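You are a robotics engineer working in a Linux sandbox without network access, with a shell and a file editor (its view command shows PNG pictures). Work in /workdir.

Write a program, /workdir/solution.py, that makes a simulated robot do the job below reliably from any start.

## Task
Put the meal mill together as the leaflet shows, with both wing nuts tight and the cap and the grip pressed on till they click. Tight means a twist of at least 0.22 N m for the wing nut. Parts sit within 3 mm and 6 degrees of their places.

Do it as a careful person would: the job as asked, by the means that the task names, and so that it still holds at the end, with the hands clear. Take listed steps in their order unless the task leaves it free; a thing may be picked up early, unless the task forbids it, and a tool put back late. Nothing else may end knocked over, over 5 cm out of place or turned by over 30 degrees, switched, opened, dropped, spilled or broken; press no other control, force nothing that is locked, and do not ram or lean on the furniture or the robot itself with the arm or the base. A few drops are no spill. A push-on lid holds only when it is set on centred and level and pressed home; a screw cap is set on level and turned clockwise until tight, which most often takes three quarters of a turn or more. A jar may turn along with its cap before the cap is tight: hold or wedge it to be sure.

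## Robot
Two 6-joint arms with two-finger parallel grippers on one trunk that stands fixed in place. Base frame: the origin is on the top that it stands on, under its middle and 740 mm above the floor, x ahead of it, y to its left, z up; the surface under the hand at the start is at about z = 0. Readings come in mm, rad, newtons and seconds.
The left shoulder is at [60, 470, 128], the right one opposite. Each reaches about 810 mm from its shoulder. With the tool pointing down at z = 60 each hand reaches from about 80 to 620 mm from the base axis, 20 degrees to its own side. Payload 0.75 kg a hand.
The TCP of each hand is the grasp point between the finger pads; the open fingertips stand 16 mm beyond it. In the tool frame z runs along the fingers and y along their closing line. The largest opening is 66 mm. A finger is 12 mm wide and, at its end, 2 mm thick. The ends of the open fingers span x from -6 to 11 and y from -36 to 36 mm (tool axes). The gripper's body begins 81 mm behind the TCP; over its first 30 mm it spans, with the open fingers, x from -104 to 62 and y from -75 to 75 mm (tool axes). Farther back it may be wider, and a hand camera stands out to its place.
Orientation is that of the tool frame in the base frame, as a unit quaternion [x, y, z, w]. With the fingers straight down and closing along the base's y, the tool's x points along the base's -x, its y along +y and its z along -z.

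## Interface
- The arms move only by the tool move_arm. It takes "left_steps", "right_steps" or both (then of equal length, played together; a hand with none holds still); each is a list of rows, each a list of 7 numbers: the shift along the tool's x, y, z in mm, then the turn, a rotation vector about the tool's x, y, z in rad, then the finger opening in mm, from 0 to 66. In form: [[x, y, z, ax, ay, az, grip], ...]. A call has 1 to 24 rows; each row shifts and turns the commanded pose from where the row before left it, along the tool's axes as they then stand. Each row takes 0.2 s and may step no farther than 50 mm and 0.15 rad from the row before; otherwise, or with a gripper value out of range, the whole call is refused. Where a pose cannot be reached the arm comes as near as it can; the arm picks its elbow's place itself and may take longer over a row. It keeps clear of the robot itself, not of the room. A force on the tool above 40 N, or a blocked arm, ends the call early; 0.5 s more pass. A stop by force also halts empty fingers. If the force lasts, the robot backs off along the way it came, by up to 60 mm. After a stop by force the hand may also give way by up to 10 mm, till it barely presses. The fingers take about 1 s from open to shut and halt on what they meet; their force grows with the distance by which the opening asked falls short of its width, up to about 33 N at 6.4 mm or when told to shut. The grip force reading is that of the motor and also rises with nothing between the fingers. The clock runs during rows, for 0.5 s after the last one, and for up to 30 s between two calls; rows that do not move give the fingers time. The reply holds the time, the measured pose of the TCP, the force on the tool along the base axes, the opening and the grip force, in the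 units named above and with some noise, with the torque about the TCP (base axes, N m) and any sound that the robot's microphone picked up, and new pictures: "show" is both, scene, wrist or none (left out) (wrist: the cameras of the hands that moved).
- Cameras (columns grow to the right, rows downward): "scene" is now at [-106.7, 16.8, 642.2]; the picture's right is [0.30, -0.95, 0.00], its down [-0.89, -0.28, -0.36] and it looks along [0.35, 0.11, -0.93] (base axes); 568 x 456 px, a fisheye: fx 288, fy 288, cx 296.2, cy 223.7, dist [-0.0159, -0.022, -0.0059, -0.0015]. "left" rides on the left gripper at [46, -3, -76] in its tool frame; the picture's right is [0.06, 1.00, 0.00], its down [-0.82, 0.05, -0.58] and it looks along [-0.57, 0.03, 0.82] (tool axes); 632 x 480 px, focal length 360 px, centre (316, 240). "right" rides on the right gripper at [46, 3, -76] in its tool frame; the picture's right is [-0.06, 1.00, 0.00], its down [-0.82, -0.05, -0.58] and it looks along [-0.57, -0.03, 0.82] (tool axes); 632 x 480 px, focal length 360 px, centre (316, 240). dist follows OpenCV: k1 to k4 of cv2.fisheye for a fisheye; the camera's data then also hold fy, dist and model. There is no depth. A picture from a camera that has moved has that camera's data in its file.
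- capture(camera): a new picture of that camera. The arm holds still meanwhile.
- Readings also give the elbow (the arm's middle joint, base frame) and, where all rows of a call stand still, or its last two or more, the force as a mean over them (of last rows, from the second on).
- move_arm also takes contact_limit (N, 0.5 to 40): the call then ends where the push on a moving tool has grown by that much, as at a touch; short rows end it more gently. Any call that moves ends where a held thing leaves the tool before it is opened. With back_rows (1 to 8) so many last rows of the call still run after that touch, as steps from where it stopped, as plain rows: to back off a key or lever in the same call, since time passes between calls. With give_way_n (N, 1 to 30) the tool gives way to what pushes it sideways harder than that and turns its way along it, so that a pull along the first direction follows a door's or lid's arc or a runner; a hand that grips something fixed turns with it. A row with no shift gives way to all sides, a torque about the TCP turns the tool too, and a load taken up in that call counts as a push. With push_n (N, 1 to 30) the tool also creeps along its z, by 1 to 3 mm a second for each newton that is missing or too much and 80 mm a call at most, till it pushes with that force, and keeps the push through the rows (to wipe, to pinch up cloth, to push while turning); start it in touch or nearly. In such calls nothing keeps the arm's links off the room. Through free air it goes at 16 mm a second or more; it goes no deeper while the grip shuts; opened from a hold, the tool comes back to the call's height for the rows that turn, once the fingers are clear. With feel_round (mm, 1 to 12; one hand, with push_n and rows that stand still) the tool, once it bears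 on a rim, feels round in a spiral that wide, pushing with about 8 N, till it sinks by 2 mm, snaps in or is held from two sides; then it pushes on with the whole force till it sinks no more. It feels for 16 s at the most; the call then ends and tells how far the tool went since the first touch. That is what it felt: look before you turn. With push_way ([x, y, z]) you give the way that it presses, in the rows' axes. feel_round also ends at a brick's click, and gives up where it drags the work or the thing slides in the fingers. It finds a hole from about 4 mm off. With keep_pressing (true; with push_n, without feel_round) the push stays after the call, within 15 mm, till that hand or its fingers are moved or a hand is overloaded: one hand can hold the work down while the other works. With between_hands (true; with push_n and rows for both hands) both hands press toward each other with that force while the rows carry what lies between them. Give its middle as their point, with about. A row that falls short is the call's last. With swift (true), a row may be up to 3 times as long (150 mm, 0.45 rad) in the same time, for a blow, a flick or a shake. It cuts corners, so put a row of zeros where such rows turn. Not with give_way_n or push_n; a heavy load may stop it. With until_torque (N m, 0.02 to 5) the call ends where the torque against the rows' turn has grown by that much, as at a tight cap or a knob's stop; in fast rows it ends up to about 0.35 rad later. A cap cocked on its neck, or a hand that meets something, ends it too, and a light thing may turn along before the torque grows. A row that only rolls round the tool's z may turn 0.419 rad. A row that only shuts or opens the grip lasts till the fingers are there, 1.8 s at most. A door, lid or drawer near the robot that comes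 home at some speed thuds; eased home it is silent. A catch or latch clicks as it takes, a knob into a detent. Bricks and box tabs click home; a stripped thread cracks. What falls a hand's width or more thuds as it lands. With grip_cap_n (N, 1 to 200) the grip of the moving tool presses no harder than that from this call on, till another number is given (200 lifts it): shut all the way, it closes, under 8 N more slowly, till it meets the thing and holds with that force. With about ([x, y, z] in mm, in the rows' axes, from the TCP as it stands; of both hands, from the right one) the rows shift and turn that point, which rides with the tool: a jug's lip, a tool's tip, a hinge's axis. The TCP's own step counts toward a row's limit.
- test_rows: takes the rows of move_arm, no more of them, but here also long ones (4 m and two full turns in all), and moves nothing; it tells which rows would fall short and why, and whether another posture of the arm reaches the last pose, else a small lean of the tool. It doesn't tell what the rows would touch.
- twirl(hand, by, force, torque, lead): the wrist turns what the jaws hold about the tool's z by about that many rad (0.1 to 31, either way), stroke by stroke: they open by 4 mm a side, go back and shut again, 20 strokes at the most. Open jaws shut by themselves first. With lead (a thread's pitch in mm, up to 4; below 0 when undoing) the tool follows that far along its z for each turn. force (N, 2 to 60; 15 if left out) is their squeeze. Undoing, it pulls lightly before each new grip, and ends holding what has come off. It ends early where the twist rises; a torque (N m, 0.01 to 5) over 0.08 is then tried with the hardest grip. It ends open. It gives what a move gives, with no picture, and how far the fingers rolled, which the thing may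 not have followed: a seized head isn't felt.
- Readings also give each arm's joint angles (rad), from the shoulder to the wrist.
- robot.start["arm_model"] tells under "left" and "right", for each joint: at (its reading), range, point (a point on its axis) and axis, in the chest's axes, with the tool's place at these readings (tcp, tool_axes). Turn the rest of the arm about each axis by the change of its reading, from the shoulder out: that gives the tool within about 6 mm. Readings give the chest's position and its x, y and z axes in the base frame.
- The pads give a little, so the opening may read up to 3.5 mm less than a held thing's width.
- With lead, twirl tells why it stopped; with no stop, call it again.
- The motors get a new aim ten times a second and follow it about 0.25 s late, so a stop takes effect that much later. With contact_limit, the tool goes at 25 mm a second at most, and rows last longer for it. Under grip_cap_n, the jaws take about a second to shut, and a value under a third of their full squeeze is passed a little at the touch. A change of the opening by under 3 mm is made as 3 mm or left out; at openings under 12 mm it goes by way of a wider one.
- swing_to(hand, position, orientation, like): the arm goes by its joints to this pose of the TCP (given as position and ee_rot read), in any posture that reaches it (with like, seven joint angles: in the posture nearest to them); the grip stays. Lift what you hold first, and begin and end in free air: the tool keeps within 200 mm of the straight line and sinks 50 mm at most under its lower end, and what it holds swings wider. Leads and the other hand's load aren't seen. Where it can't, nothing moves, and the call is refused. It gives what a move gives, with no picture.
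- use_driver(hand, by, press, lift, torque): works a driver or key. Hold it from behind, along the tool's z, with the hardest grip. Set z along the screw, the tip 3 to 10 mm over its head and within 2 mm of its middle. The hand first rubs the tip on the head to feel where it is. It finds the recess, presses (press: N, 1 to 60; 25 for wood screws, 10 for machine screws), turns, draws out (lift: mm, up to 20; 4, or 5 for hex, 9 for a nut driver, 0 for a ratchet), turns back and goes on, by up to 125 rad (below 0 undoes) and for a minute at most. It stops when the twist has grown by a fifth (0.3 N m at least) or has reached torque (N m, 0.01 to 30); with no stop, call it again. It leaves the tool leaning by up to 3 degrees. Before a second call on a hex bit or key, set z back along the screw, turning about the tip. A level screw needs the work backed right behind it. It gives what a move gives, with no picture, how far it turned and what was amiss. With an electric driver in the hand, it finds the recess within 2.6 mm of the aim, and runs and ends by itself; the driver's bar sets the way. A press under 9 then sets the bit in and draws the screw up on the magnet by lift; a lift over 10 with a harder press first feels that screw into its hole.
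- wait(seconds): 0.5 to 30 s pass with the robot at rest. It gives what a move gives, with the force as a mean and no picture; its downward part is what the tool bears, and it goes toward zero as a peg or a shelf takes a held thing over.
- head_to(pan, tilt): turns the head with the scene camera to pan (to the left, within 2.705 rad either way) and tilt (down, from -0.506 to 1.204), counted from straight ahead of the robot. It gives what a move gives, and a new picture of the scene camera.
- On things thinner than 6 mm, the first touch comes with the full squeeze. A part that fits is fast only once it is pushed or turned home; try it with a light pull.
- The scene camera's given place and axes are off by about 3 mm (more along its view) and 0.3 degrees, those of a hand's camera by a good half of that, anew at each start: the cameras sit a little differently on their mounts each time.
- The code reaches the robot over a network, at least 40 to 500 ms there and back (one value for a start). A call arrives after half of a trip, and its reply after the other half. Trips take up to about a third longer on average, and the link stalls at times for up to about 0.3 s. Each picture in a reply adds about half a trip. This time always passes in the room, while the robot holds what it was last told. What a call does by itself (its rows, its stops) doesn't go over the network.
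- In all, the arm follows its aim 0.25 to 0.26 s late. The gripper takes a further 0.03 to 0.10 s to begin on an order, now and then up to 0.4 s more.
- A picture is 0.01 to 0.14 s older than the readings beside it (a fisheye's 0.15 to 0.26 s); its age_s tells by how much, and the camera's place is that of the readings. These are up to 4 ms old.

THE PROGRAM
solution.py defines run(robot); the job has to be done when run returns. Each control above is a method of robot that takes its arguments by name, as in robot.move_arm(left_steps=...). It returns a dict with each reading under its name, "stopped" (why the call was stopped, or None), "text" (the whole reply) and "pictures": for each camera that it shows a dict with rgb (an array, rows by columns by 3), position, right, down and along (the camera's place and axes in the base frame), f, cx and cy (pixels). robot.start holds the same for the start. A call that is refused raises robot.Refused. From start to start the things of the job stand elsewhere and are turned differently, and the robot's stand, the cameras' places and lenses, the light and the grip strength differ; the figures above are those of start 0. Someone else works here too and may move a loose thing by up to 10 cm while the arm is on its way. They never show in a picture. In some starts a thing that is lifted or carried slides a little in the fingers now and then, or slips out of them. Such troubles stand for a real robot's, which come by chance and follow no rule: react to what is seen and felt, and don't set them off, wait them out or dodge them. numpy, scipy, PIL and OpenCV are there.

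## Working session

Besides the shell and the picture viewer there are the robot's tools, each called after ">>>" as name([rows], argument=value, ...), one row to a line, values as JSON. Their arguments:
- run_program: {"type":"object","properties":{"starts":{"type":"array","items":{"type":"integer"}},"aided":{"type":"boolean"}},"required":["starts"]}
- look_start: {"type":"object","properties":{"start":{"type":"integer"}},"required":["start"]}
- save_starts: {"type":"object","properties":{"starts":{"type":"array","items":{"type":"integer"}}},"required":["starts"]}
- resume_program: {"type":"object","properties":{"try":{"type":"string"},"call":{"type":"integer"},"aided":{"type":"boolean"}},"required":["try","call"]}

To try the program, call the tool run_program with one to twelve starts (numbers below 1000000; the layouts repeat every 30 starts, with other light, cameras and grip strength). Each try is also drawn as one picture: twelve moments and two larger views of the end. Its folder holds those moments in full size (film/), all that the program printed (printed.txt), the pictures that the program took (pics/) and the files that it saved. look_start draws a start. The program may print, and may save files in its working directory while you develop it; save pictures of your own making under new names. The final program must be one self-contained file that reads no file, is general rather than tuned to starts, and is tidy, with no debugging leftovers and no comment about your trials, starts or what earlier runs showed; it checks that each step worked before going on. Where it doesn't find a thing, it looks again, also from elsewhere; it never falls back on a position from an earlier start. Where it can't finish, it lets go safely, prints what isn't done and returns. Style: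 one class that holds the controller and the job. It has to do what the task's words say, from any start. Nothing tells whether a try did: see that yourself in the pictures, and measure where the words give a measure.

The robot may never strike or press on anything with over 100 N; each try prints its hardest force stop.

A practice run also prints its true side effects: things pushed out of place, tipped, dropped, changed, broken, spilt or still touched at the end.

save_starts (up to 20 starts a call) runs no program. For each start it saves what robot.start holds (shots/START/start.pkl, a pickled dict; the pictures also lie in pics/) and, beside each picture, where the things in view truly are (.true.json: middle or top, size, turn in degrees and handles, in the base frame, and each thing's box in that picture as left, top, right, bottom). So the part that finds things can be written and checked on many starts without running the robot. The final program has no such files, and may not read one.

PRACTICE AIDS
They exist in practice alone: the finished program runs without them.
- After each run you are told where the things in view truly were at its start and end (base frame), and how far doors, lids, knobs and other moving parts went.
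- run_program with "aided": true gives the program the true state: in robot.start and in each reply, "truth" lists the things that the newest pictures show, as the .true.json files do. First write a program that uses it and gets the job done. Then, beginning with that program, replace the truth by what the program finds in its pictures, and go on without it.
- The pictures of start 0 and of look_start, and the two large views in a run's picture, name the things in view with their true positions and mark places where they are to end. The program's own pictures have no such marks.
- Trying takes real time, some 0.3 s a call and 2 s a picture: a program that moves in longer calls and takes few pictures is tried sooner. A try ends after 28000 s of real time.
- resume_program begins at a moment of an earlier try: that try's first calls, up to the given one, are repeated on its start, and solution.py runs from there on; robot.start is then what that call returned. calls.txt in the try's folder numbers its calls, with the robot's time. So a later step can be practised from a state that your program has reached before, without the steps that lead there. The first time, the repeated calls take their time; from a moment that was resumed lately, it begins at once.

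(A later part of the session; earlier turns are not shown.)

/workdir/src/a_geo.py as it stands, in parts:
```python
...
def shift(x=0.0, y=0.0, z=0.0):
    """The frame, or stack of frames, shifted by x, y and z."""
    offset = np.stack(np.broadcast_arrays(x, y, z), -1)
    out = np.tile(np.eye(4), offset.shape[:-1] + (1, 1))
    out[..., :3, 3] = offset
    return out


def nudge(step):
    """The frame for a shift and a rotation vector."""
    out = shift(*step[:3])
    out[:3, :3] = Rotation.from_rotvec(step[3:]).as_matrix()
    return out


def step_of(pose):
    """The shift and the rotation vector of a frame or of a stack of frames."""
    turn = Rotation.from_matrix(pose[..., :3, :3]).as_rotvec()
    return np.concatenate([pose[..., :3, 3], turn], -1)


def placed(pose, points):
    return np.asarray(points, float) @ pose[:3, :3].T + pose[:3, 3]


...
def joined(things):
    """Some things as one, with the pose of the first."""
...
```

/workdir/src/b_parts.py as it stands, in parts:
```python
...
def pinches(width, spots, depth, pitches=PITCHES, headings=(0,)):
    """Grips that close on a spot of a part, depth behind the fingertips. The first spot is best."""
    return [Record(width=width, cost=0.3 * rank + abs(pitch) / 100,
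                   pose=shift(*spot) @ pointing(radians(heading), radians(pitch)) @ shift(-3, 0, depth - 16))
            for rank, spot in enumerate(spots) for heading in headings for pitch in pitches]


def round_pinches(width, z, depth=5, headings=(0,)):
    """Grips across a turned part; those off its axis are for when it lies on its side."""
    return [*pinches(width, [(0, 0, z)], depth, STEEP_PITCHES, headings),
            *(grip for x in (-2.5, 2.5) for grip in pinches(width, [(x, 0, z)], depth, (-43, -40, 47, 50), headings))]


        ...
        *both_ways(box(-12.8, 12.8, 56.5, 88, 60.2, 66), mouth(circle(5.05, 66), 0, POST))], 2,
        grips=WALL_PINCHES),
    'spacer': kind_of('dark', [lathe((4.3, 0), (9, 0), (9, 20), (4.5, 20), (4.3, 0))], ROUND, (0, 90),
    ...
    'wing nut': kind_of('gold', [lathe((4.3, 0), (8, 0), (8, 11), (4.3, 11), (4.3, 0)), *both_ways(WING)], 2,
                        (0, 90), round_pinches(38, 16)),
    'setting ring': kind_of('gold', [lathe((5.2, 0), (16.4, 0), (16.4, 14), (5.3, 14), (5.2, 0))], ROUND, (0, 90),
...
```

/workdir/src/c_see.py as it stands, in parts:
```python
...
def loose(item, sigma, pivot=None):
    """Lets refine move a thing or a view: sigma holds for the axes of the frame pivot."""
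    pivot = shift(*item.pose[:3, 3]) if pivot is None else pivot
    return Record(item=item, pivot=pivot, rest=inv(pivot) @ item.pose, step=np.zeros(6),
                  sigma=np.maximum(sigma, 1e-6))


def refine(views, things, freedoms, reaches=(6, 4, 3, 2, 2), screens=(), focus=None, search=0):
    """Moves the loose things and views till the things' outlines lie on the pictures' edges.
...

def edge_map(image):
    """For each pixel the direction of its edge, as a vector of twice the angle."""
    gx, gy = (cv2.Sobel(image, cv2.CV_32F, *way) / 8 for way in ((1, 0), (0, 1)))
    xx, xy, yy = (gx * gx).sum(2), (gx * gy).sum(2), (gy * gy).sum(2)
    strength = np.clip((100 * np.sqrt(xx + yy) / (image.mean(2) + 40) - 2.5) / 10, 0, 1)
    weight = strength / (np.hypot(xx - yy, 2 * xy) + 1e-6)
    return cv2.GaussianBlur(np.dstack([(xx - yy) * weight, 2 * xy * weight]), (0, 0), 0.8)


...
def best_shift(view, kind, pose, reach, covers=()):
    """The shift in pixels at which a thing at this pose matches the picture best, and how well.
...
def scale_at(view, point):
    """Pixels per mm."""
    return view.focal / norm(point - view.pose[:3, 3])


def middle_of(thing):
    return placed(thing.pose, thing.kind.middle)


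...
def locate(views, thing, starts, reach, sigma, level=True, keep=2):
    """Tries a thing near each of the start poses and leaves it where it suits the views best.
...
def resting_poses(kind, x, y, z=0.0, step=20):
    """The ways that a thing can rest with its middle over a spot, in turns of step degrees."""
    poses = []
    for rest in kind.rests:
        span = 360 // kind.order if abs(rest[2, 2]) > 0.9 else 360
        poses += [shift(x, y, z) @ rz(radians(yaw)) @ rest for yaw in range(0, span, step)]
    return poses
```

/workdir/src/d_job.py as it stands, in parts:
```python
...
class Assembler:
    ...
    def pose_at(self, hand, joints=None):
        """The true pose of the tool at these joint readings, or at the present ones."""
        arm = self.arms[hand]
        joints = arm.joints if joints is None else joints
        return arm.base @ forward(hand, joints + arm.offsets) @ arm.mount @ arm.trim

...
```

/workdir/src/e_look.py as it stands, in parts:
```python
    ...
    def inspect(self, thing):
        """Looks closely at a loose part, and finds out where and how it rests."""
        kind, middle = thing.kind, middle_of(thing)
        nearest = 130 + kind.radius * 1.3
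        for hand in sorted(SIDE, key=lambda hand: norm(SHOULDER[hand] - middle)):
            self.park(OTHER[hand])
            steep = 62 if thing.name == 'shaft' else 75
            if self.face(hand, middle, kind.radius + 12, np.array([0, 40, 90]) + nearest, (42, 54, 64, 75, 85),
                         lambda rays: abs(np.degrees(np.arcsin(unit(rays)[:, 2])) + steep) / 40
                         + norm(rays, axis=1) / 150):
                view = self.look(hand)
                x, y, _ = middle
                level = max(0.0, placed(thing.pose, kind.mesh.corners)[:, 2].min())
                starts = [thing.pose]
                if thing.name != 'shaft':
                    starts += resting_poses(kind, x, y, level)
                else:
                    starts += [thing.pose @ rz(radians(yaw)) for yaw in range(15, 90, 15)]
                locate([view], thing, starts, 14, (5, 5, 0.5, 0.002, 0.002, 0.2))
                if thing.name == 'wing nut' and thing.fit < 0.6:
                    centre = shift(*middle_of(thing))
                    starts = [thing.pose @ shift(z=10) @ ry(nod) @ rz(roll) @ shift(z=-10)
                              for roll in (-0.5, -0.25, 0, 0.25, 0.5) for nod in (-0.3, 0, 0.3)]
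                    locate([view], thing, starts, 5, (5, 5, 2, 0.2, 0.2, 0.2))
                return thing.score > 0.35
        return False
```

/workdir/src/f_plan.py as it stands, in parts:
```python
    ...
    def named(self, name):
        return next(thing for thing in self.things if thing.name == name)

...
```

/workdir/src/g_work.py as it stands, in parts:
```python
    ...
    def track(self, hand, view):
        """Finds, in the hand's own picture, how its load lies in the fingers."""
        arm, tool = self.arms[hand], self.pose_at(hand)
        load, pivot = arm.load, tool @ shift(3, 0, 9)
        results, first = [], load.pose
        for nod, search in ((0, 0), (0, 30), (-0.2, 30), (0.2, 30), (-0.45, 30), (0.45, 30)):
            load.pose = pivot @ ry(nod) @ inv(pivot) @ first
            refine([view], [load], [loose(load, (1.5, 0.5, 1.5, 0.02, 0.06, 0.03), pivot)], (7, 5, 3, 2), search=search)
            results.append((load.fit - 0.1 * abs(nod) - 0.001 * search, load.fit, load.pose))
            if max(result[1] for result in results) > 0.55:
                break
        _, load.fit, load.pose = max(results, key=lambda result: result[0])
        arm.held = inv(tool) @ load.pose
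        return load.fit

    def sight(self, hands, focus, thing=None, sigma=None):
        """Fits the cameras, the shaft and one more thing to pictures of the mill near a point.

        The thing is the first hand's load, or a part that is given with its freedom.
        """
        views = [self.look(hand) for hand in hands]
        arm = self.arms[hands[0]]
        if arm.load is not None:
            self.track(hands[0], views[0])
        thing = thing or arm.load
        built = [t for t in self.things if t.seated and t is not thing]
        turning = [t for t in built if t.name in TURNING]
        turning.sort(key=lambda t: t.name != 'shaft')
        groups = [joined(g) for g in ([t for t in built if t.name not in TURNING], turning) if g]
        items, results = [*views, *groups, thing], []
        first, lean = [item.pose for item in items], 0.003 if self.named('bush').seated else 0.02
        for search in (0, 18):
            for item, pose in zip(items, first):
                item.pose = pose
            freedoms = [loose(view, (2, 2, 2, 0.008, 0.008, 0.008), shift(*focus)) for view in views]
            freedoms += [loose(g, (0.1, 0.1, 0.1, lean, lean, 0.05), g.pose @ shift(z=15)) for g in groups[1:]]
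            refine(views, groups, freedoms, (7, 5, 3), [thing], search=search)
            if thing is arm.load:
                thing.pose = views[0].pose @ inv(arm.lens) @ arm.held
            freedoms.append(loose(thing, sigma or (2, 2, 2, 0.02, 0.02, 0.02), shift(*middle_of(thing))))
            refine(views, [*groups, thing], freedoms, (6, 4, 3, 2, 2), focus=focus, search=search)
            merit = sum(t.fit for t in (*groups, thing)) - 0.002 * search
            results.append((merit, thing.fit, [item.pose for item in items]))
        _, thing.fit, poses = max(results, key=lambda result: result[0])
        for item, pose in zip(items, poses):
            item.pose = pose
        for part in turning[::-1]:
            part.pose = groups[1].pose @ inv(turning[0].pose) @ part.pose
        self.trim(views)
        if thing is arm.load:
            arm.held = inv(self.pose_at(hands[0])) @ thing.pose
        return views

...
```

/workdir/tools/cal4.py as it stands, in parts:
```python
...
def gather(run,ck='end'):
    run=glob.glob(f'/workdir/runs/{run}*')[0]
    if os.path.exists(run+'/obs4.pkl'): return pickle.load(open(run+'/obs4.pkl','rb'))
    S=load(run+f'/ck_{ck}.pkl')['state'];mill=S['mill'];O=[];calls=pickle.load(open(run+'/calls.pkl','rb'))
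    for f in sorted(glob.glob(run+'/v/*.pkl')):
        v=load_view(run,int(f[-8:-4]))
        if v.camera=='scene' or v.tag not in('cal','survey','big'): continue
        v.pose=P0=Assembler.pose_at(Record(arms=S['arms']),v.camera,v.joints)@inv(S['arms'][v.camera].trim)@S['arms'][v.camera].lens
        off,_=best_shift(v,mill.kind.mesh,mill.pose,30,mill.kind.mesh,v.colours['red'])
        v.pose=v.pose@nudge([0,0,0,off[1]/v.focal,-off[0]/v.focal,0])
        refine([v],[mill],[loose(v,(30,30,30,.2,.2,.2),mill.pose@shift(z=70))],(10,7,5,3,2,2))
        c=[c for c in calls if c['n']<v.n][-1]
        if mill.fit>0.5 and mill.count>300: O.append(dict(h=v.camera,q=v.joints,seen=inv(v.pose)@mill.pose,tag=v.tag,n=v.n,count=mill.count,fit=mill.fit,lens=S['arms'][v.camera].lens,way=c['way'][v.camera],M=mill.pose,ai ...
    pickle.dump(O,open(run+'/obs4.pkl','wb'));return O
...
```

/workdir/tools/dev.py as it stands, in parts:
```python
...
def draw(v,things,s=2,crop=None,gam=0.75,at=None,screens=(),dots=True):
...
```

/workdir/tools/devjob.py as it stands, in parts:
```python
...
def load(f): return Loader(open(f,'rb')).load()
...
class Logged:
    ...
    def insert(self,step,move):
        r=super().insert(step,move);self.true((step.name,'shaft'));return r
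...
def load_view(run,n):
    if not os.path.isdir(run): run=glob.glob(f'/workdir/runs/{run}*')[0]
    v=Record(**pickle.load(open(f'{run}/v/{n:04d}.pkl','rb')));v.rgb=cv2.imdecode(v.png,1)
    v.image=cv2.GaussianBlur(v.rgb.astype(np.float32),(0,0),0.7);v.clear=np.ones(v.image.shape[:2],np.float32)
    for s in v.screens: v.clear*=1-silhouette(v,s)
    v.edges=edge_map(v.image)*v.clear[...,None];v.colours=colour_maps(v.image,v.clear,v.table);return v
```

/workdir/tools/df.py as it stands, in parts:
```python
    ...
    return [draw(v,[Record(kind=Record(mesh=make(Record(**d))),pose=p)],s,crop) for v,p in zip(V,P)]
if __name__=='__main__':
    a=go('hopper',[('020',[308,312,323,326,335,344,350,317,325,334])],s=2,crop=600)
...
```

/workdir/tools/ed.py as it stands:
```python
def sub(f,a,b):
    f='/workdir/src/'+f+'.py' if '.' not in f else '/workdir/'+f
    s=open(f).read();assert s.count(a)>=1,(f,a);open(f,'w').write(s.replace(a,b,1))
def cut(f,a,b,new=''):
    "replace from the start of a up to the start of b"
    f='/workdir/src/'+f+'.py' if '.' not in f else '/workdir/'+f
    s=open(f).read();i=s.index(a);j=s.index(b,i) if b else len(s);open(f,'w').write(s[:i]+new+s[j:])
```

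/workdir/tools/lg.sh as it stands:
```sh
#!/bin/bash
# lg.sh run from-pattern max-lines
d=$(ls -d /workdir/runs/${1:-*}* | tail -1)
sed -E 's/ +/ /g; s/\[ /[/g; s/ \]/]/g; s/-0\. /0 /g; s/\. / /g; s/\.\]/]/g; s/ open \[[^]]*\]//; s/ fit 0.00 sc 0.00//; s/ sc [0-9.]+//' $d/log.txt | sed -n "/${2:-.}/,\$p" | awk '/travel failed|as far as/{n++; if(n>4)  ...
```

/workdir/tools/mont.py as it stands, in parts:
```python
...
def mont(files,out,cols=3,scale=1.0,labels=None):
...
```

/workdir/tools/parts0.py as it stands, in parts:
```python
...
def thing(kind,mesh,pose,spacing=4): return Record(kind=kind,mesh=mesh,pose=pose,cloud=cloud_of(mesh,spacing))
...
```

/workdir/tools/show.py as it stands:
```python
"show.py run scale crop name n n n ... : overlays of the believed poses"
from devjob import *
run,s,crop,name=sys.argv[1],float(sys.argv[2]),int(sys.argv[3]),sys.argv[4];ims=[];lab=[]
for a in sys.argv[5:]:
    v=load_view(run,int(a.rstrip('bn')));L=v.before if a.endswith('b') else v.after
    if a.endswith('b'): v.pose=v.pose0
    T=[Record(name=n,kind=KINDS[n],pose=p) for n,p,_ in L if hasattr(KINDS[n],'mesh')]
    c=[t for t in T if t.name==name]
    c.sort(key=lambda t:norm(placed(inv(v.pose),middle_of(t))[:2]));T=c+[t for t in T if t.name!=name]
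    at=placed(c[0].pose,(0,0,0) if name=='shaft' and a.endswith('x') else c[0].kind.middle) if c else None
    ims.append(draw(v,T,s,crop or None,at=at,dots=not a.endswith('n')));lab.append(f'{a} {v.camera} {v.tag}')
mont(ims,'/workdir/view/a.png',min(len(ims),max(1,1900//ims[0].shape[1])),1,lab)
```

```bash
cd /workdir && cat > /tmp/h.py <<'E'
import sys;sys.path.insert(0,'/workdir/tools')
from devjob import *
v=load_view('022',308);K=KINDS['hopper']
P0=[p for n,p,_ in v.before if n=='hopper'][0];P1=[p for n,p,_ in v.after if n=='hopper'][0]
x,y,_=P0[:3,3]
for pose in [P0]+resting_poses(K,x,y,0):
    off,sc=best_shift(v,K,pose,int(14*scale_at(v,placed(pose,K.middle))))
    t=Record(kind=K,pose=pose);locate([v],t,[pose],14,(5,5,0.5,0.002,0.002,0.2))
    print(round(np.degrees(np.arctan2(pose[1,0],pose[0,0]))),off,'%.3f'%sc,'-> %.3f fit %.2f'%(t.score,t.fit),t.pose[:3,3],round(np.degrees(np.arctan2(t.pose[1,0],t.pose[0,0]))))
a=draw(v,[Record(kind=K,pose=P1)],1.3)
b=cv2.resize(np.dstack([v.colours['steel'],norm(v.edges,axis=2)*1.5,0*v.clear]).clip(0,1)*255,None,fx=1.3,fy=1.3).astype(np.uint8)[::-1,::-1]
mont([a,np.ascontiguousarray(b)],'/workdir/view/a.png',2)
E
python /tmp/h.py
```

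```text
0 [-3. -1.] 0.447 -> 0.647 fit 0.77 [393.51 190.13  -2.59] 0
0 [-3. -1.] 0.447 -> 0.647 fit 0.77 [393.5  190.13  -2.58] 0
20 [-2. -1.] 0.434 -> 0.547 fit 0.61 [393.53 190.12  -2.68] 19
40 [-2. -1.] 0.448 -> 0.552 fit 0.60 [393.53 190.12  -2.66] 40
60 [-2. -1.] 0.435 -> 0.556 fit 0.62 [393.53 190.12  -2.63] 60
80 [-2. -1.] 0.441 -> 0.579 fit 0.66 [393.52 190.14  -2.6 ] 79
100 [-2. -1.] 0.450 -> 0.585 fit 0.66 [393.52 190.13  -2.6 ] 100
120 [-2. -1.] 0.480 -> 0.594 fit 0.65 [393.53 190.13  -2.66] 120
140 [-2. -1.] 0.425 -> 0.540 fit 0.61 [393.53 190.13  -2.6 ] 141
160 [-2. -1.] 0.422 -> 0.542 fit 0.61 [393.53 190.13  -2.65] 160
```

View /workdir/view/a.png

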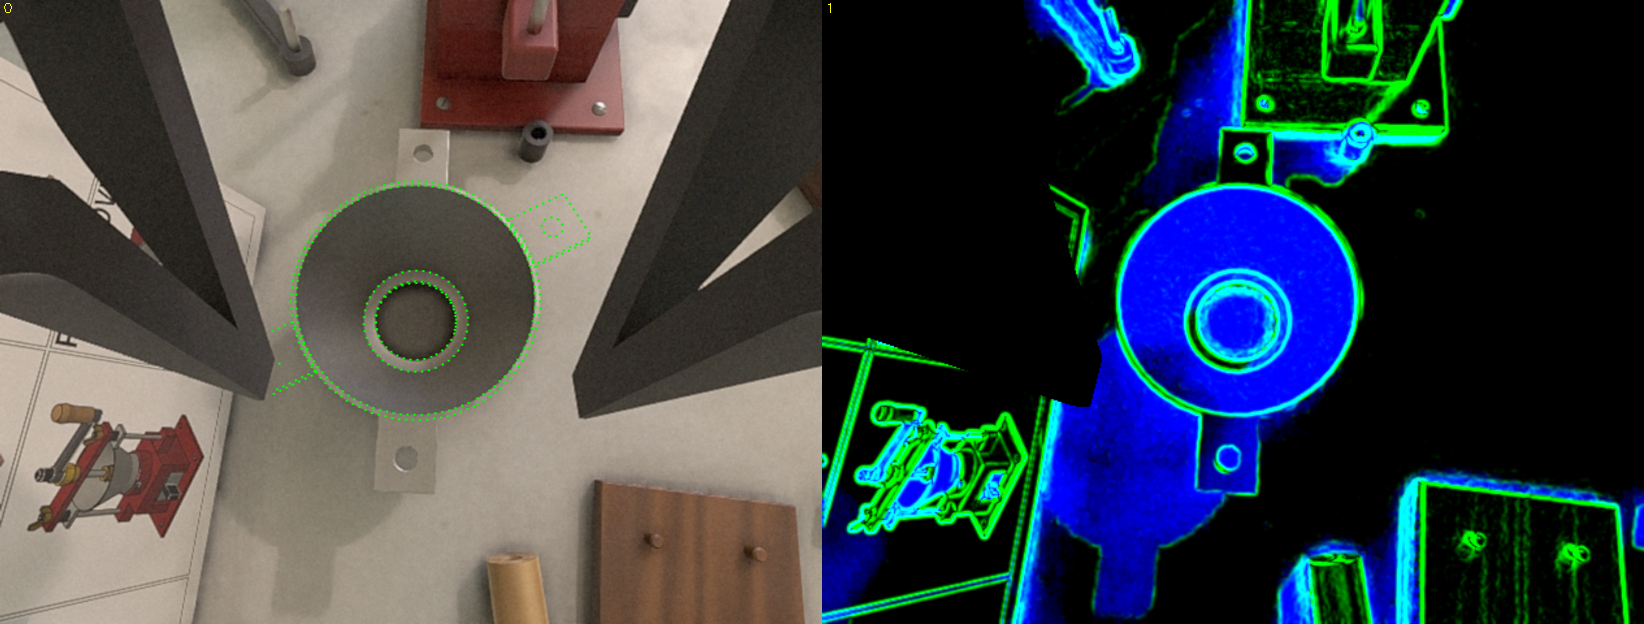

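```bash
cd /workdir && python - <<'E'
import sys;sys.path.insert(0,'tools')
from ed import *
sub('b_parts',"        grips=WALL_PINCHES),","        grips=WALL_PINCHES, painted=1),")
sub('b_parts',"(0, 90), round_pinches(38, 16)),","(0, 90), [*round_pinches(38, 16), *pinches(38, [(0, 0, 16)], 5, (-8, -4, 4, 8))]),")
sub('e_look',"                if thing.name == 'wing nut' and thing.fit < 0.6:","""                if kind.order in (2, 4) and abs(thing.pose[2, 2]) > 0.9:
                    starts = thing.pose @ rz(radians(np.arange(0, 360 / kind.order, 5)))
                    locate([view], thing, starts, 1, (2, 2, 0.5, 0.002, 0.002, 0.1), keep=4)
                if thing.name == 'wing nut' and thing.fit < 0.6:""")
sub('e_look',"                    centre = shift(*middle_of(thing))\n","")
E
cat cfg.json
```

```text
{"restore":"020","first":5,"last":11}
```

>>> resume_program(try="runs/020_start0", call=304, aided=true)

```text
start 0: the program ran to its end; ended at 755 s after 55 calls; force stops 0; side effects: quern hopper is still touched; picture: runs/023_start0/film.png
truly, at the start (base frame, mm): meal pan middle [182.0, -166.0, 17.0], turned -11.0 degrees; mill shaft middle [110.0, 101.0, 104.0], turned -65.0 degrees; cone burr middle [290.0, -228.0, 17.0], turned 63.0 degrees; ring burr middle [52.0, -144.0, 14.0], turned -121.0 degrees; feed worm middle [246.0, -434.0, 16.0], turned 166.0 degrees; hopper middle [395.0, 190.0, 33.0], turned -90.0 degrees; spacer middle [325.0, 68.0, 10.0], turned 69.0 degrees; spacer middle [267.0, 361.0, 22.0], turned 140.0 degrees; bridge middle [547.0, -212.0, 17.0], turned -71.0 degrees; bush middle [209.0, 371.0, 23.0], turned -16.0 degrees; setting ring middle [350.0, -308.0, 7.0], turned -178.0 degrees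; crank middle [522.0, -38.0, 23.0], turned 129.0 degrees; wing nut middle [158.0, 282.0, 8.0], turned -94.0 degrees; wing nut middle [356.0, 435.0, 8.0], turned 10.0 degrees; crank grip middle [335.0, 342.0, 15.0], turned -82.0 degrees; shaft cap middle [152.0, -295.0, 10.0], turned 66.0 degrees
truly, at the end (base frame, mm): meal pan middle [321.0, -31.0, 25.0], turned -90.0 degrees; mill shaft middle [340.0, -30.0, 150.0], turned -88.0 degrees; cone burr middle [340.0, -30.0, 97.0], turned 91.0 degrees; ring burr middle [340.0, -30.0, 94.0], turned 90.0 degrees; feed worm middle [340.0, -30.0, 130.0], turned -87.0 degrees; hopper middle [342.0, -32.0, 190.0], turned -84.0 degrees; spacer middle [325.0, 68.0, 10.0], turned 69.0 degrees; spacer middle [267.0, 361.0, 22.0], turned 140.0 degrees; bridge middle [547.0, -212.0, 17.0], turned -71.0 degrees; bush middle [209.0, 371.0, 23.0], turned -16.0 degrees; setting ring middle [350.0, -308.0, 7.0], turned -178.0 degrees; crank middle [522.0, -38.0, 23.0], turned 129.0 degrees; wing nut middle [158.0, 282.0, 8.0], turned -94.0 degrees; wing nut middle [356.0, 435.0, 8.0], turned 10.0 degrees; crank grip middle [335.0, 342.0, 15.0], turned -82.0 degrees; shaft cap middle [152.0, -295.0, 10.0], turned 66.0 degrees
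```

```bash
cd /workdir && tools/lg.sh 023 "STAGE 5" 140 | grep -v -E "settled|sighted|pre-grasp| grasp"
```

```text
STAGE 5 hopper
 308 inspect hopper d=[-1.3 -0.2 -3.2] r=[-0.1 -0.1 0.2] fit 0.78 [308]
 plan hopper left pitch 0 final True moves 1 drop 0 to [0 0 0] 0.0s
 317 in hand d=[-0.4 2.5 -2.3] r=[2.2 0.3 -0.4] fit 0.32 [317]
 323 entry d=[2.9 -0.7 -1.7] r=[0.1 0.5 -1.6] fit 0.42 [322, 323]
 334 gate 50 short 5.1 d=[2.2 -2.4 5.1] r=[-0.3 -0.6 -0.1] fit 0.34 
 342 gate 50 short 6.5 d=[3.1 -1.8 6.5] r=[-0.5 -0.9 0.1] fit 0.71 
 351 gate 50 short 5.9 d=[-0.3 -3.7 5.9] r=[-0.5 -0.4 -0.5] fit 0.70 
 358 gate 50 short 5.6 d=[1.8 -3.5 5.6] r=[-0.4 -0.6 -0.4] fit 0.71 
 TRUE mill shaft [340 -30 150] y-88 t0 ; hopper [342 -32 190] y-84 t2
FAILED
CHECKPOINT end call 359 real 144 (robot 127) clock 755
```

```bash
cd /workdir && tools/lg.sh 023 "STAGE 5" 40; python tools/show.py 023 1 0 hopper 317 322 323 325 326 339
```

```text
STAGE 5 hopper
 308 inspect hopper d=[-1.3 -0.2 -3.2] r=[-0.1 -0.1 0.2] fit 0.78 [308]
 plan hopper left pitch 0 final True moves 1 drop 0 to [0 0 0] 0.0s
 312 pre-grasp d=[1.8 3.9 0.9] r=[0 0 -0.1] fit 0.68 [312]
 314 grasp d=[0.3 0.6 -0.8] r=[-0.1 0.1 -0.3] 
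 317 in hand d=[-0.4 2.5 -2.3] r=[2.2 0.3 -0.4] fit 0.32 [317]
 323 entry d=[2.9 -0.7 -1.7] r=[0.1 0.5 -1.6] fit 0.42 [322, 323]
 326 sighted d=[1.6 0.1 0.6] r=[0.3 0 -0.2] fit 0.35 [325, 326]
 331 settled 0.19 d=[0.2 0.1 0.5] r=[-0.1 -0.1 0.2] fit 0.35 
 333 sighted d=[0.2 0.5 0] r=[0.2 -0.1 0.3] fit 0.34 [332, 333]
 334 gate 50 short 5.1 d=[2.2 -2.4 5.1] r=[-0.3 -0.6 -0.1] fit 0.34 
 337 sighted d=[3.9 2.5 1] r=[0.9 -1.8 2] fit 0.66 [336, 337]
 339 settled 0.46 d=[-0.4 -0.1 -1.4] r=[0.3 0.4 -0] fit 0.66 
 341 sighted d=[-0.3 0.6 -1.8] r=[0.6 0.6 -0.1] fit 0.71 [340, 341]
 342 gate 50 short 6.5 d=[3.1 -1.8 6.5] r=[-0.5 -0.9 0.1] fit 0.71 
 345 sighted d=[2.3 0.5 0.3] r=[1.1 -1.9 0.7] fit 0.67 [344, 345]
 348 settled 0.56 d=[-0.1 0 -1.1] r=[0.1 -0.2 -0] fit 0.67 
 350 sighted d=[-0.4 0.2 -1.4] r=[0.3 0 0.3] fit 0.70 [349, 350]
 351 gate 50 short 5.9 d=[-0.3 -3.7 5.9] r=[-0.5 -0.4 -0.5] fit 0.70 
 354 sighted d=[0.7 -0.5 -0.2] r=[1.4 -1.9 0.7] fit 0.69 [353, 354]
 355 settled 0.42 d=[-0.6 -0.3 -0.2] r=[-0.2 0.2 -0] fit 0.69 
 357 sighted d=[-0.8 0.1 -0.6] r=[0 0.4 0.2] fit 0.71 [356, 357]
 358 gate 50 short 5.6 d=[1.8 -3.5 5.6] r=[-0.4 -0.6 -0.4] fit 0.71 
 TRUE mill shaft [340 -30 150] y-88 t0 ; hopper [342 -32 190] y-84 t2
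FAILED
CHECKPOINT end call 359 real 144 (robot 127) clock 755Traceback (most recent call last):
  File "/workdir/tools/show.py", line 5, in <module>
    v=load_view(run,int(a.rstrip('bn')));L=v.before if a.endswith('b') else v.after
  File "/workdir/tools/devjob.py", line 97, in load_view
    v=Record(**pickle.load(open(f'{run}/v/{n:04d}.pkl','rb')));v.rgb=cv2.imdecode(v.png,1)
                           ~~~~^^^^^^^^^^^^^^^^^^^^^^^^^^^^^
FileNotFoundError: [Errno 2] No such file or directory: '/workdir/runs/023_start0/v/0339.pkl'
```

View /workdir/view/a.png

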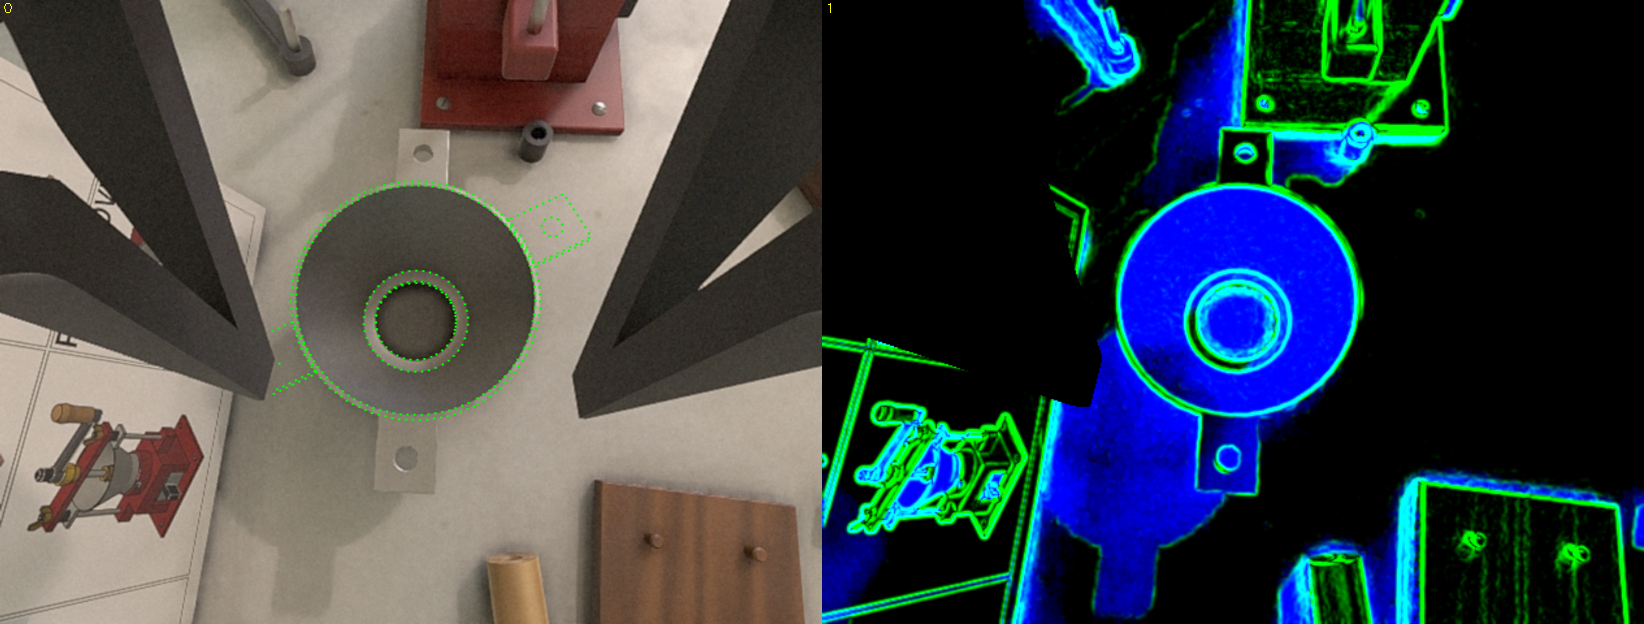

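```bash
cd /workdir && python tools/show.py 023 1 0 hopper 317 322 323 333 340 341
```

```text
(no output)
```

View /workdir/view/a.png

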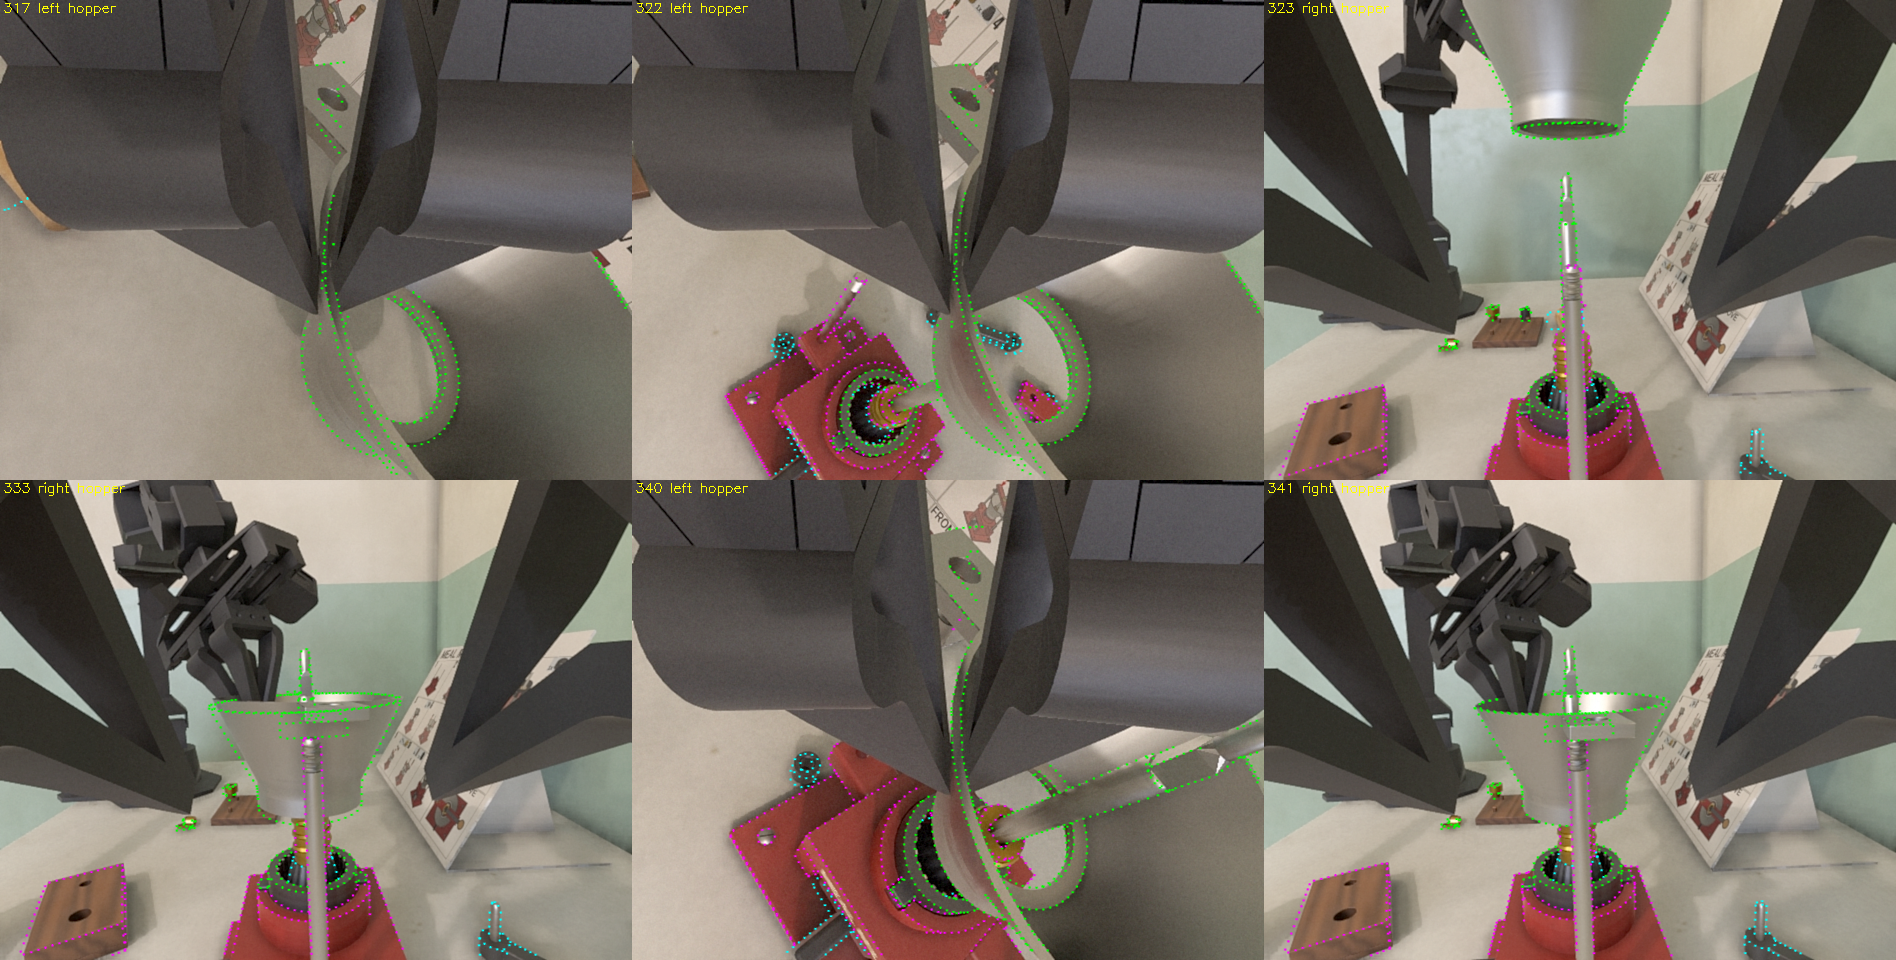

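```bash
cd /workdir && python - <<'E'
import sys;sys.path.insert(0,'tools')
from ed import *
sub('c_see',"def edge_map(image):",'''def improve(views, thing, sigma, pivot, hops, screens=()):
    """Refits a thing from each of some hops away, to get it off edges that are not its own.

    A hop is a step in the frame pivot, or an angle about the thing's own axis.
    """
    first, best = thing.pose, Record(merit=-np.inf, pose=thing.pose)
    for hop in (None, 'search', *hops):
        if hop is None or isinstance(hop, str):
            thing.pose = first
        elif np.ndim(hop):
            thing.pose = pivot @ nudge(hop) @ inv(pivot) @ best.pose
        else:
            thing.pose = best.pose @ rz(hop)
        refine(views, [thing], [loose(thing, sigma, pivot)], (6, 3, 2), screens, search=25 * isinstance(hop, str))
        count = thing.count if hop is None else count
        moved = placed(thing.pose, thing.kind.mesh.corners) - placed(first, thing.kind.mesh.corners)
        merit = 2 * thing.hits / (thing.count + count + 20) - 0.004 * norm(moved, axis=1).mean()
        if merit > best.merit + 0.01:
            best = Record(merit=merit, pose=thing.pose, fit=thing.fit)
    thing.pose, thing.fit = best.pose, best.fit


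def hops_for(kind, *steps):
    """Hops both ways along (axis, size) steps, and turns for a kind that is not round."""
    turns = [] if kind.order == ROUND else np.array([4, 8]) / kind.radius
    return [sign * hop for hop in (*(np.eye(6)[axis] * size for axis, size in steps), *turns) for sign in (1, -1)]


def edge_map(image):''')
cut('g_work',"        load, pivot = arm.load","    def sight(","""        load = arm.load
        for steps in (((0, 2.5), (2, 2.5), (4, 0.1)), ((4, 0.25), (4, 0.5), (0, 5), (2, 5), (3, 0.08))):
            improve([view], load, (1.5, 0.5, 1.5, 0.02, 0.06, 0.03), tool @ shift(3, 0, 9), hops_for(load.kind, *steps))
            if load.fit > 0.55:
                break
        arm.held = inv(tool) @ load.pose
        return load.fit

""")
cut('g_work',"            refine(views, groups, freedoms, (7, 5, 3), [thing], search=search)","        for part in turning[::-1]:","""            refine(views, groups, freedoms, (7, 5, 3, 2), [thing], search=search)
            results.append((sum(g.fit for g in groups) - 0.002 * search, freedoms, [item.pose for item in items]))
        _, freedoms, poses = max(results, key=lambda result: result[0])
        for item, pose in zip(items, poses):
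            item.pose = pose
        if thing is arm.load:
            thing.pose = views[0].pose @ inv(arm.lens) @ arm.held
        sigma, pivot = sigma or (2, 2, 2, 0.02, 0.02, 0.02), shift(*middle_of(thing))
        improve(views, thing, sigma, pivot, hops_for(thing.kind, (0, 2.5), (1, 2.5), (2, 2.5)), groups)
        refine(views, [*groups, thing], [*freedoms, loose(thing, sigma, pivot)], (4, 3, 2, 2), focus=focus)
""")
E
cat > /tmp/s.py <<'E'
import sys;sys.path.insert(0,'/workdir/tools')
from devjob import *
class D(Assembler):
    def look(s,h): return s.V[h]
def replay(run,ck,ns,hand,name):
    a=D.__new__(D);vars(a).update(load(glob.glob(f'runs/{run}*')[0]+f'/ck_{ck}.pkl')['state'])
    V=[load_view(run,n) for n in ns];a.V={v.camera:v for v in V}
    for t,(n,p,s) in zip(a.things,V[0].before): t.pose=p;t.seated=s
    for v in V:
        arm=a.arms[v.camera];arm.joints=v.joints;arm.trim=np.eye(4);v.pose=v.pose0;arm.trim=inv(a.pose_at(v.camera))@v.pose@inv(arm.lens);arm.load=None
    arm=a.arms[hand];arm.load=min((t for t in a.things if t.name==name),key=lambda t:norm((t.pose-a.pose_at(hand))[:3,3]));arm.held=inv(a.pose_at(hand))@arm.load.pose
    return a,V,arm
if __name__=='__main__':
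  for run,ns in (('023',[317]),('023',[322,323]),('023',[332,333]),('023',[340,341]),('021',[340,341])):
    a,V,arm=replay(run,5,ns,'left','hopper');b=arm.load.pose;t=time.time()
    if len(V)==1: a.track('left',V[0])
    else: a.sight([v.camera for v in V],b[:3,3]+(0,0,66))
    e=step_of(inv(b)@arm.load.pose);print(ns,e[:3],np.degrees(e[3:]),'fit %.2f'%arm.load.fit,'%.1fs'%(time.time()-t))
E
python /tmp/s.py
```

```text
[317] [ 0.47 -2.46 -2.34] [-2.14 -0.31 -2.08] fit 0.36 0.5s
[322, 323] [1.05 0.16 1.28] [ 1.04 -2.25  6.97] fit 0.56 1.7s
[332, 333] [ 0.05 -0.45 -0.46] [-0.26  0.09  0.2 ] fit 0.34 2.2s
[340, 341] [-0.11 -0.61 -0.39] [-0.05 -0.2   5.89] fit 0.73 1.9s
[340, 341] [ 0.29 -0.21 -0.16] [ 0.01 -0.01  0.04] fit 0.75 1.8s
```

```bash
cd /workdir && cat > /tmp/s2.py <<'E'
import sys;sys.path.insert(0,'/tmp')
from s import *
rng=np.random.default_rng(1)
for ns in ([317],[332,333]):
    a,V,arm=replay('023',5,ns,'left','hopper');b=arm.load.pose;T=arm.load
    if len(V)>1: a.sight([v.camera for v in V],b[:3,3]+(0,0,66))
    G=[joined([t for t in a.things if t.seated])];p=shift(*middle_of(T));res=[];b=T.pose
    for reaches in ((6,3,2),(12,8,5,3,2),(20,14,10,7,5,3,2)):
        t=time.time();res=[]
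        for k in range(30):
            T.pose=p@nudge(rng.normal(size=6)*(2,2,2,.03,.03,.06)*(k>0))@inv(p)@b
            refine(V,[T],[loose(T,(3,3,3,.05,.05,.08),p)],reaches,G);e=step_of(inv(b)@T.pose);res.append((T.fit,e[:3],np.degrees(e[3:])))
        f0=res[0][0];res.sort(key=lambda r:-r[0]);print(ns,reaches,'%.2fs'%((time.time()-t)/30),'first %.2f'%f0,np.array([r[0] for r in res[:14]]),res[0][1:])
E
python /tmp/s2.py
```

```text
[317] (6, 3, 2) 0.02s first 0.10 [0.34 0.25 0.25 0.21 0.21 0.21 0.18 0.18 0.17 0.16 0.16 0.15 0.15 0.14] (array([ 0.3 , -2.48, -2.52]), array([-0.48, -1.67, -2.07]))
[317] (12, 8, 5, 3, 2) 0.03s first 0.17 [0.41 0.4  0.39 0.38 0.38 0.38 0.37 0.36 0.35 0.35 0.34 0.33 0.3  0.27] (array([ 1.01, -2.61, -2.05]), array([-0.8 , -0.72,  2.64]))
[317] (20, 14, 10, 7, 5, 3, 2) 0.05s first 0.56 [0.6  0.57 0.56 0.56 0.56 0.56 0.53 0.42 0.41 0.4  0.4  0.4  0.39 0.37] (array([ 0.91, -3.  , -1.72]), array([ 0.32, -1.93,  3.28]))
[332, 333] (6, 3, 2) 0.06s first 0.35 [0.35 0.34 0.26 0.25 0.24 0.2  0.2  0.19 0.19 0.18 0.18 0.18 0.18 0.17] (array([-0.02, -0.02,  0.  ]), array([ 0.01,  0.  , -0.06]))
[332, 333] (12, 8, 5, 3, 2) 0.10s first 0.34 [0.56 0.56 0.39 0.37 0.36 0.36 0.35 0.35 0.34 0.33 0.32 0.32 0.29 0.29] (array([ 1.04, -0.93,  1.67]), array([ 2.4 , -1.63,  6.01]))
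[332, 333] (20, 14, 10, 7, 5, 3, 2) 0.14s first 0.55 [0.55 0.55 0.55 0.55 0.55 0.53 0.53 0.52 0.5  0.48 0.44 0.42 0.4  0.4 ] (array([ 1.12, -1.04,  1.82]), array([ 2.38, -1.45, -1.16]))
```

```bash
cd /workdir && python - <<'E'
import sys;sys.path.insert(0,'tools')
from ed import *
cut('c_see',"    first, best = thing.pose, Record(merit","        moved = placed(thing.pose, thing.kind.mesh.corners)","""    first, best = thing.pose, Record(merit=-np.inf)
    for number, hop in enumerate([None] * len(WAYS_IN) + hops):
        if hop is None:
            thing.pose = first
        else:
            thing.pose = pivot @ nudge(hop) @ inv(pivot) @ best.pose if np.ndim(hop) else best.pose @ rz(hop)
        reaches, search = WAYS_IN[number] if hop is None else ((9, 5, 3, 2), 0)
        refine(views, [thing], [loose(thing, sigma, pivot)], reaches, screens, search=search)
        count = count if number else thing.count
""")
sub('c_see',"def improve(","""WAYS_IN = (((6, 4, 3, 2), 0), ((20, 14, 10, 7, 5, 3, 2), 0), ((7, 5, 3, 2), 22))


def improve(""")
cut('g_work',"        items, results = [*views","        for part in turning[::-1]:","""        items, lean = [*views, *groups], 0.003 if self.named('bush').seated else 0.02
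        sigma = sigma or (2, 2, 2, 0.02, 0.02, 0.02)
        for _ in range(2):
            first, results = [item.pose for item in items], []
            for reaches, search in WAYS_IN:
                for item, pose in zip(items, first):
                    item.pose = pose
                freedoms = [loose(view, (2, 2, 2, 0.008, 0.008, 0.008), shift(*focus)) for view in views]
                freedoms += [loose(g, (0.1, 0.1, 0.1, lean, lean, 0.05), g.pose @ shift(z=15)) for g in groups[1:]]
                refine(views, groups, freedoms, reaches, [thing], search=search)
                merit = sum(g.fit for g in groups) - 0.02 * len(results)
                results.append((merit, freedoms, [item.pose for item in items]))
            _, freedoms, poses = max(results, key=lambda result: result[0])
            for item, pose in zip(items, poses):
                item.pose = pose
            if thing is arm.load:
                thing.pose = views[0].pose @ inv(first[0]) @ thing.pose
            pivot = shift(*middle_of(thing))
            improve(views, thing, sigma, pivot, hops_for(thing.kind, (0, 2.5), (1, 2.5), (2, 2.5)), groups)
            refine(views, [*groups, thing], [*freedoms, loose(thing, sigma, pivot)], (9, 6, 4, 3, 2, 2), focus=focus)
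            if thing.fit > 0.6:
                break
""")
E
python /tmp/s.py
```

```text
[317] [ 0.9  -2.99 -1.74] [ 0.35 -1.93  3.23] fit 0.59 0.8s
[322, 323] [0.68 0.91 1.45] [ 2.49 -1.86  3.64] fit 0.73 2.2s
[332, 333] [ 0.77 -1.23  0.85] [ 2.22 -1.54 -1.68] fit 0.72 2.9s
[340, 341] [-0.1  -0.65 -0.52] [-0.06 -0.21  5.93] fit 0.73 2.9s
[340, 341] [ 0.26 -0.24 -0.32] [ 0.03 -0.01  0.05] fit 0.75 2.9s
```

```bash
cd /workdir && python - <<'E'
import sys;sys.path.insert(0,'tools')
from ed import *
sub('c_see',"np.array([4, 8]) / kind.radius","np.array([13, 8, 4]) / max(kind.radius, 30)")
sub('c_see',"- 0.004 * norm(moved","- 0.002 * norm(moved")
sub('g_work',"        for _ in range(2):\n            first, results","        for again in range(3):\n            first, results")
sub('g_work',"            if thing.fit > 0.6:\n","            if thing.fit > 0.6 and (again or thing.fit < fit + 0.08):\n")
sub('g_work',"hops_for(thing.kind, (0, 2.5), (1, 2.5), (2, 2.5)), groups)\n","hops_for(thing.kind, (0, 2.5), (1, 2.5), (2, 2.5)), groups)\n            fit = thing.fit\n")
E
python /tmp/s.py
```

```text
[317] [ 0.94 -3.03 -1.68] [ 0.3  -1.93  3.35] fit 0.59 0.9s
[322, 323] [0.78 1.12 1.57] [ 2.46 -1.86  3.59] fit 0.72 4.1s
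[332, 333] [ 0.63 -1.22  0.57] [ 2.37 -1.65  5.59] fit 0.75 5.5s
[340, 341] [-0.1  -0.64 -0.45] [-0.   -0.17  5.88] fit 0.75 5.7s
[340, 341] [ 0.21 -0.24 -0.38] [ 0.05 -0.01  0.03] fit 0.76 5.7s
```

>>> resume_program(try="runs/020_start0", call=304, aided=true)

```text
start 0: the program ran to its end; ended at 1021 s after 155 calls; force stops 0; side effects: none; picture: runs/024_start0/film.png
truly, at the start (base frame, mm): meal pan middle [182.0, -166.0, 17.0], turned -11.0 degrees; mill shaft middle [110.0, 101.0, 104.0], turned -65.0 degrees; cone burr middle [290.0, -228.0, 17.0], turned 63.0 degrees; ring burr middle [52.0, -144.0, 14.0], turned -121.0 degrees; feed worm middle [246.0, -434.0, 16.0], turned 166.0 degrees; hopper middle [395.0, 190.0, 33.0], turned -90.0 degrees; spacer middle [325.0, 68.0, 10.0], turned 69.0 degrees; spacer middle [267.0, 361.0, 22.0], turned 140.0 degrees; bridge middle [547.0, -212.0, 17.0], turned -71.0 degrees; bush middle [209.0, 371.0, 23.0], turned -16.0 degrees; setting ring middle [350.0, -308.0, 7.0], turned -178.0 degrees; crank middle [522.0, -38.0, 23.0], turned 129.0 degrees; wing nut middle [158.0, 282.0, 8.0], turned -94.0 degrees; wing nut middle [356.0, 435.0, 8.0], turned 10.0 degrees; crank grip middle [335.0, 342.0, 15.0], turned -82.0 degrees; shaft cap middle [152.0, -295.0, 10.0], turned 66.0 degrees
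truly, at the end (base frame, mm): meal pan middle [321.0, -31.0, 25.0], turned -90.0 degrees; mill shaft middle [340.0, -30.0, 150.0], turned -88.0 degrees; ring burr middle [340.0, -30.0, 94.0], turned 90.0 degrees; feed worm middle [340.0, -30.0, 130.0], turned -87.0 degrees; hopper middle [339.0, -31.0, 132.0], turned -90.0 degrees; spacer middle [340.0, -104.0, 175.0], turned 133.0 degrees; spacer middle [340.0, 44.0, 175.0], turned -99.0 degrees; bridge middle [527.0, -182.0, 17.0], turned -75.0 degrees; bush middle [209.0, 371.0, 23.0], turned -16.0 degrees; setting ring middle [350.0, -308.0, 7.0], turned -178.0 degrees; crank middle [522.0, -38.0, 23.0], turned 129.0 degrees; wing nut middle [158.0, 282.0, 8.0], turned -94.0 degrees; wing nut middle [356.0, 435.0, 8.0], turned 10.0 degrees; crank grip middle [335.0, 342.0, 15.0], turned -82.0 degrees; shaft cap middle [152.0, -295.0, 10.0], turned 66.0 degrees; bridge rest middle [547.0, -212.0, 6.0], turned -71.0 degrees
```

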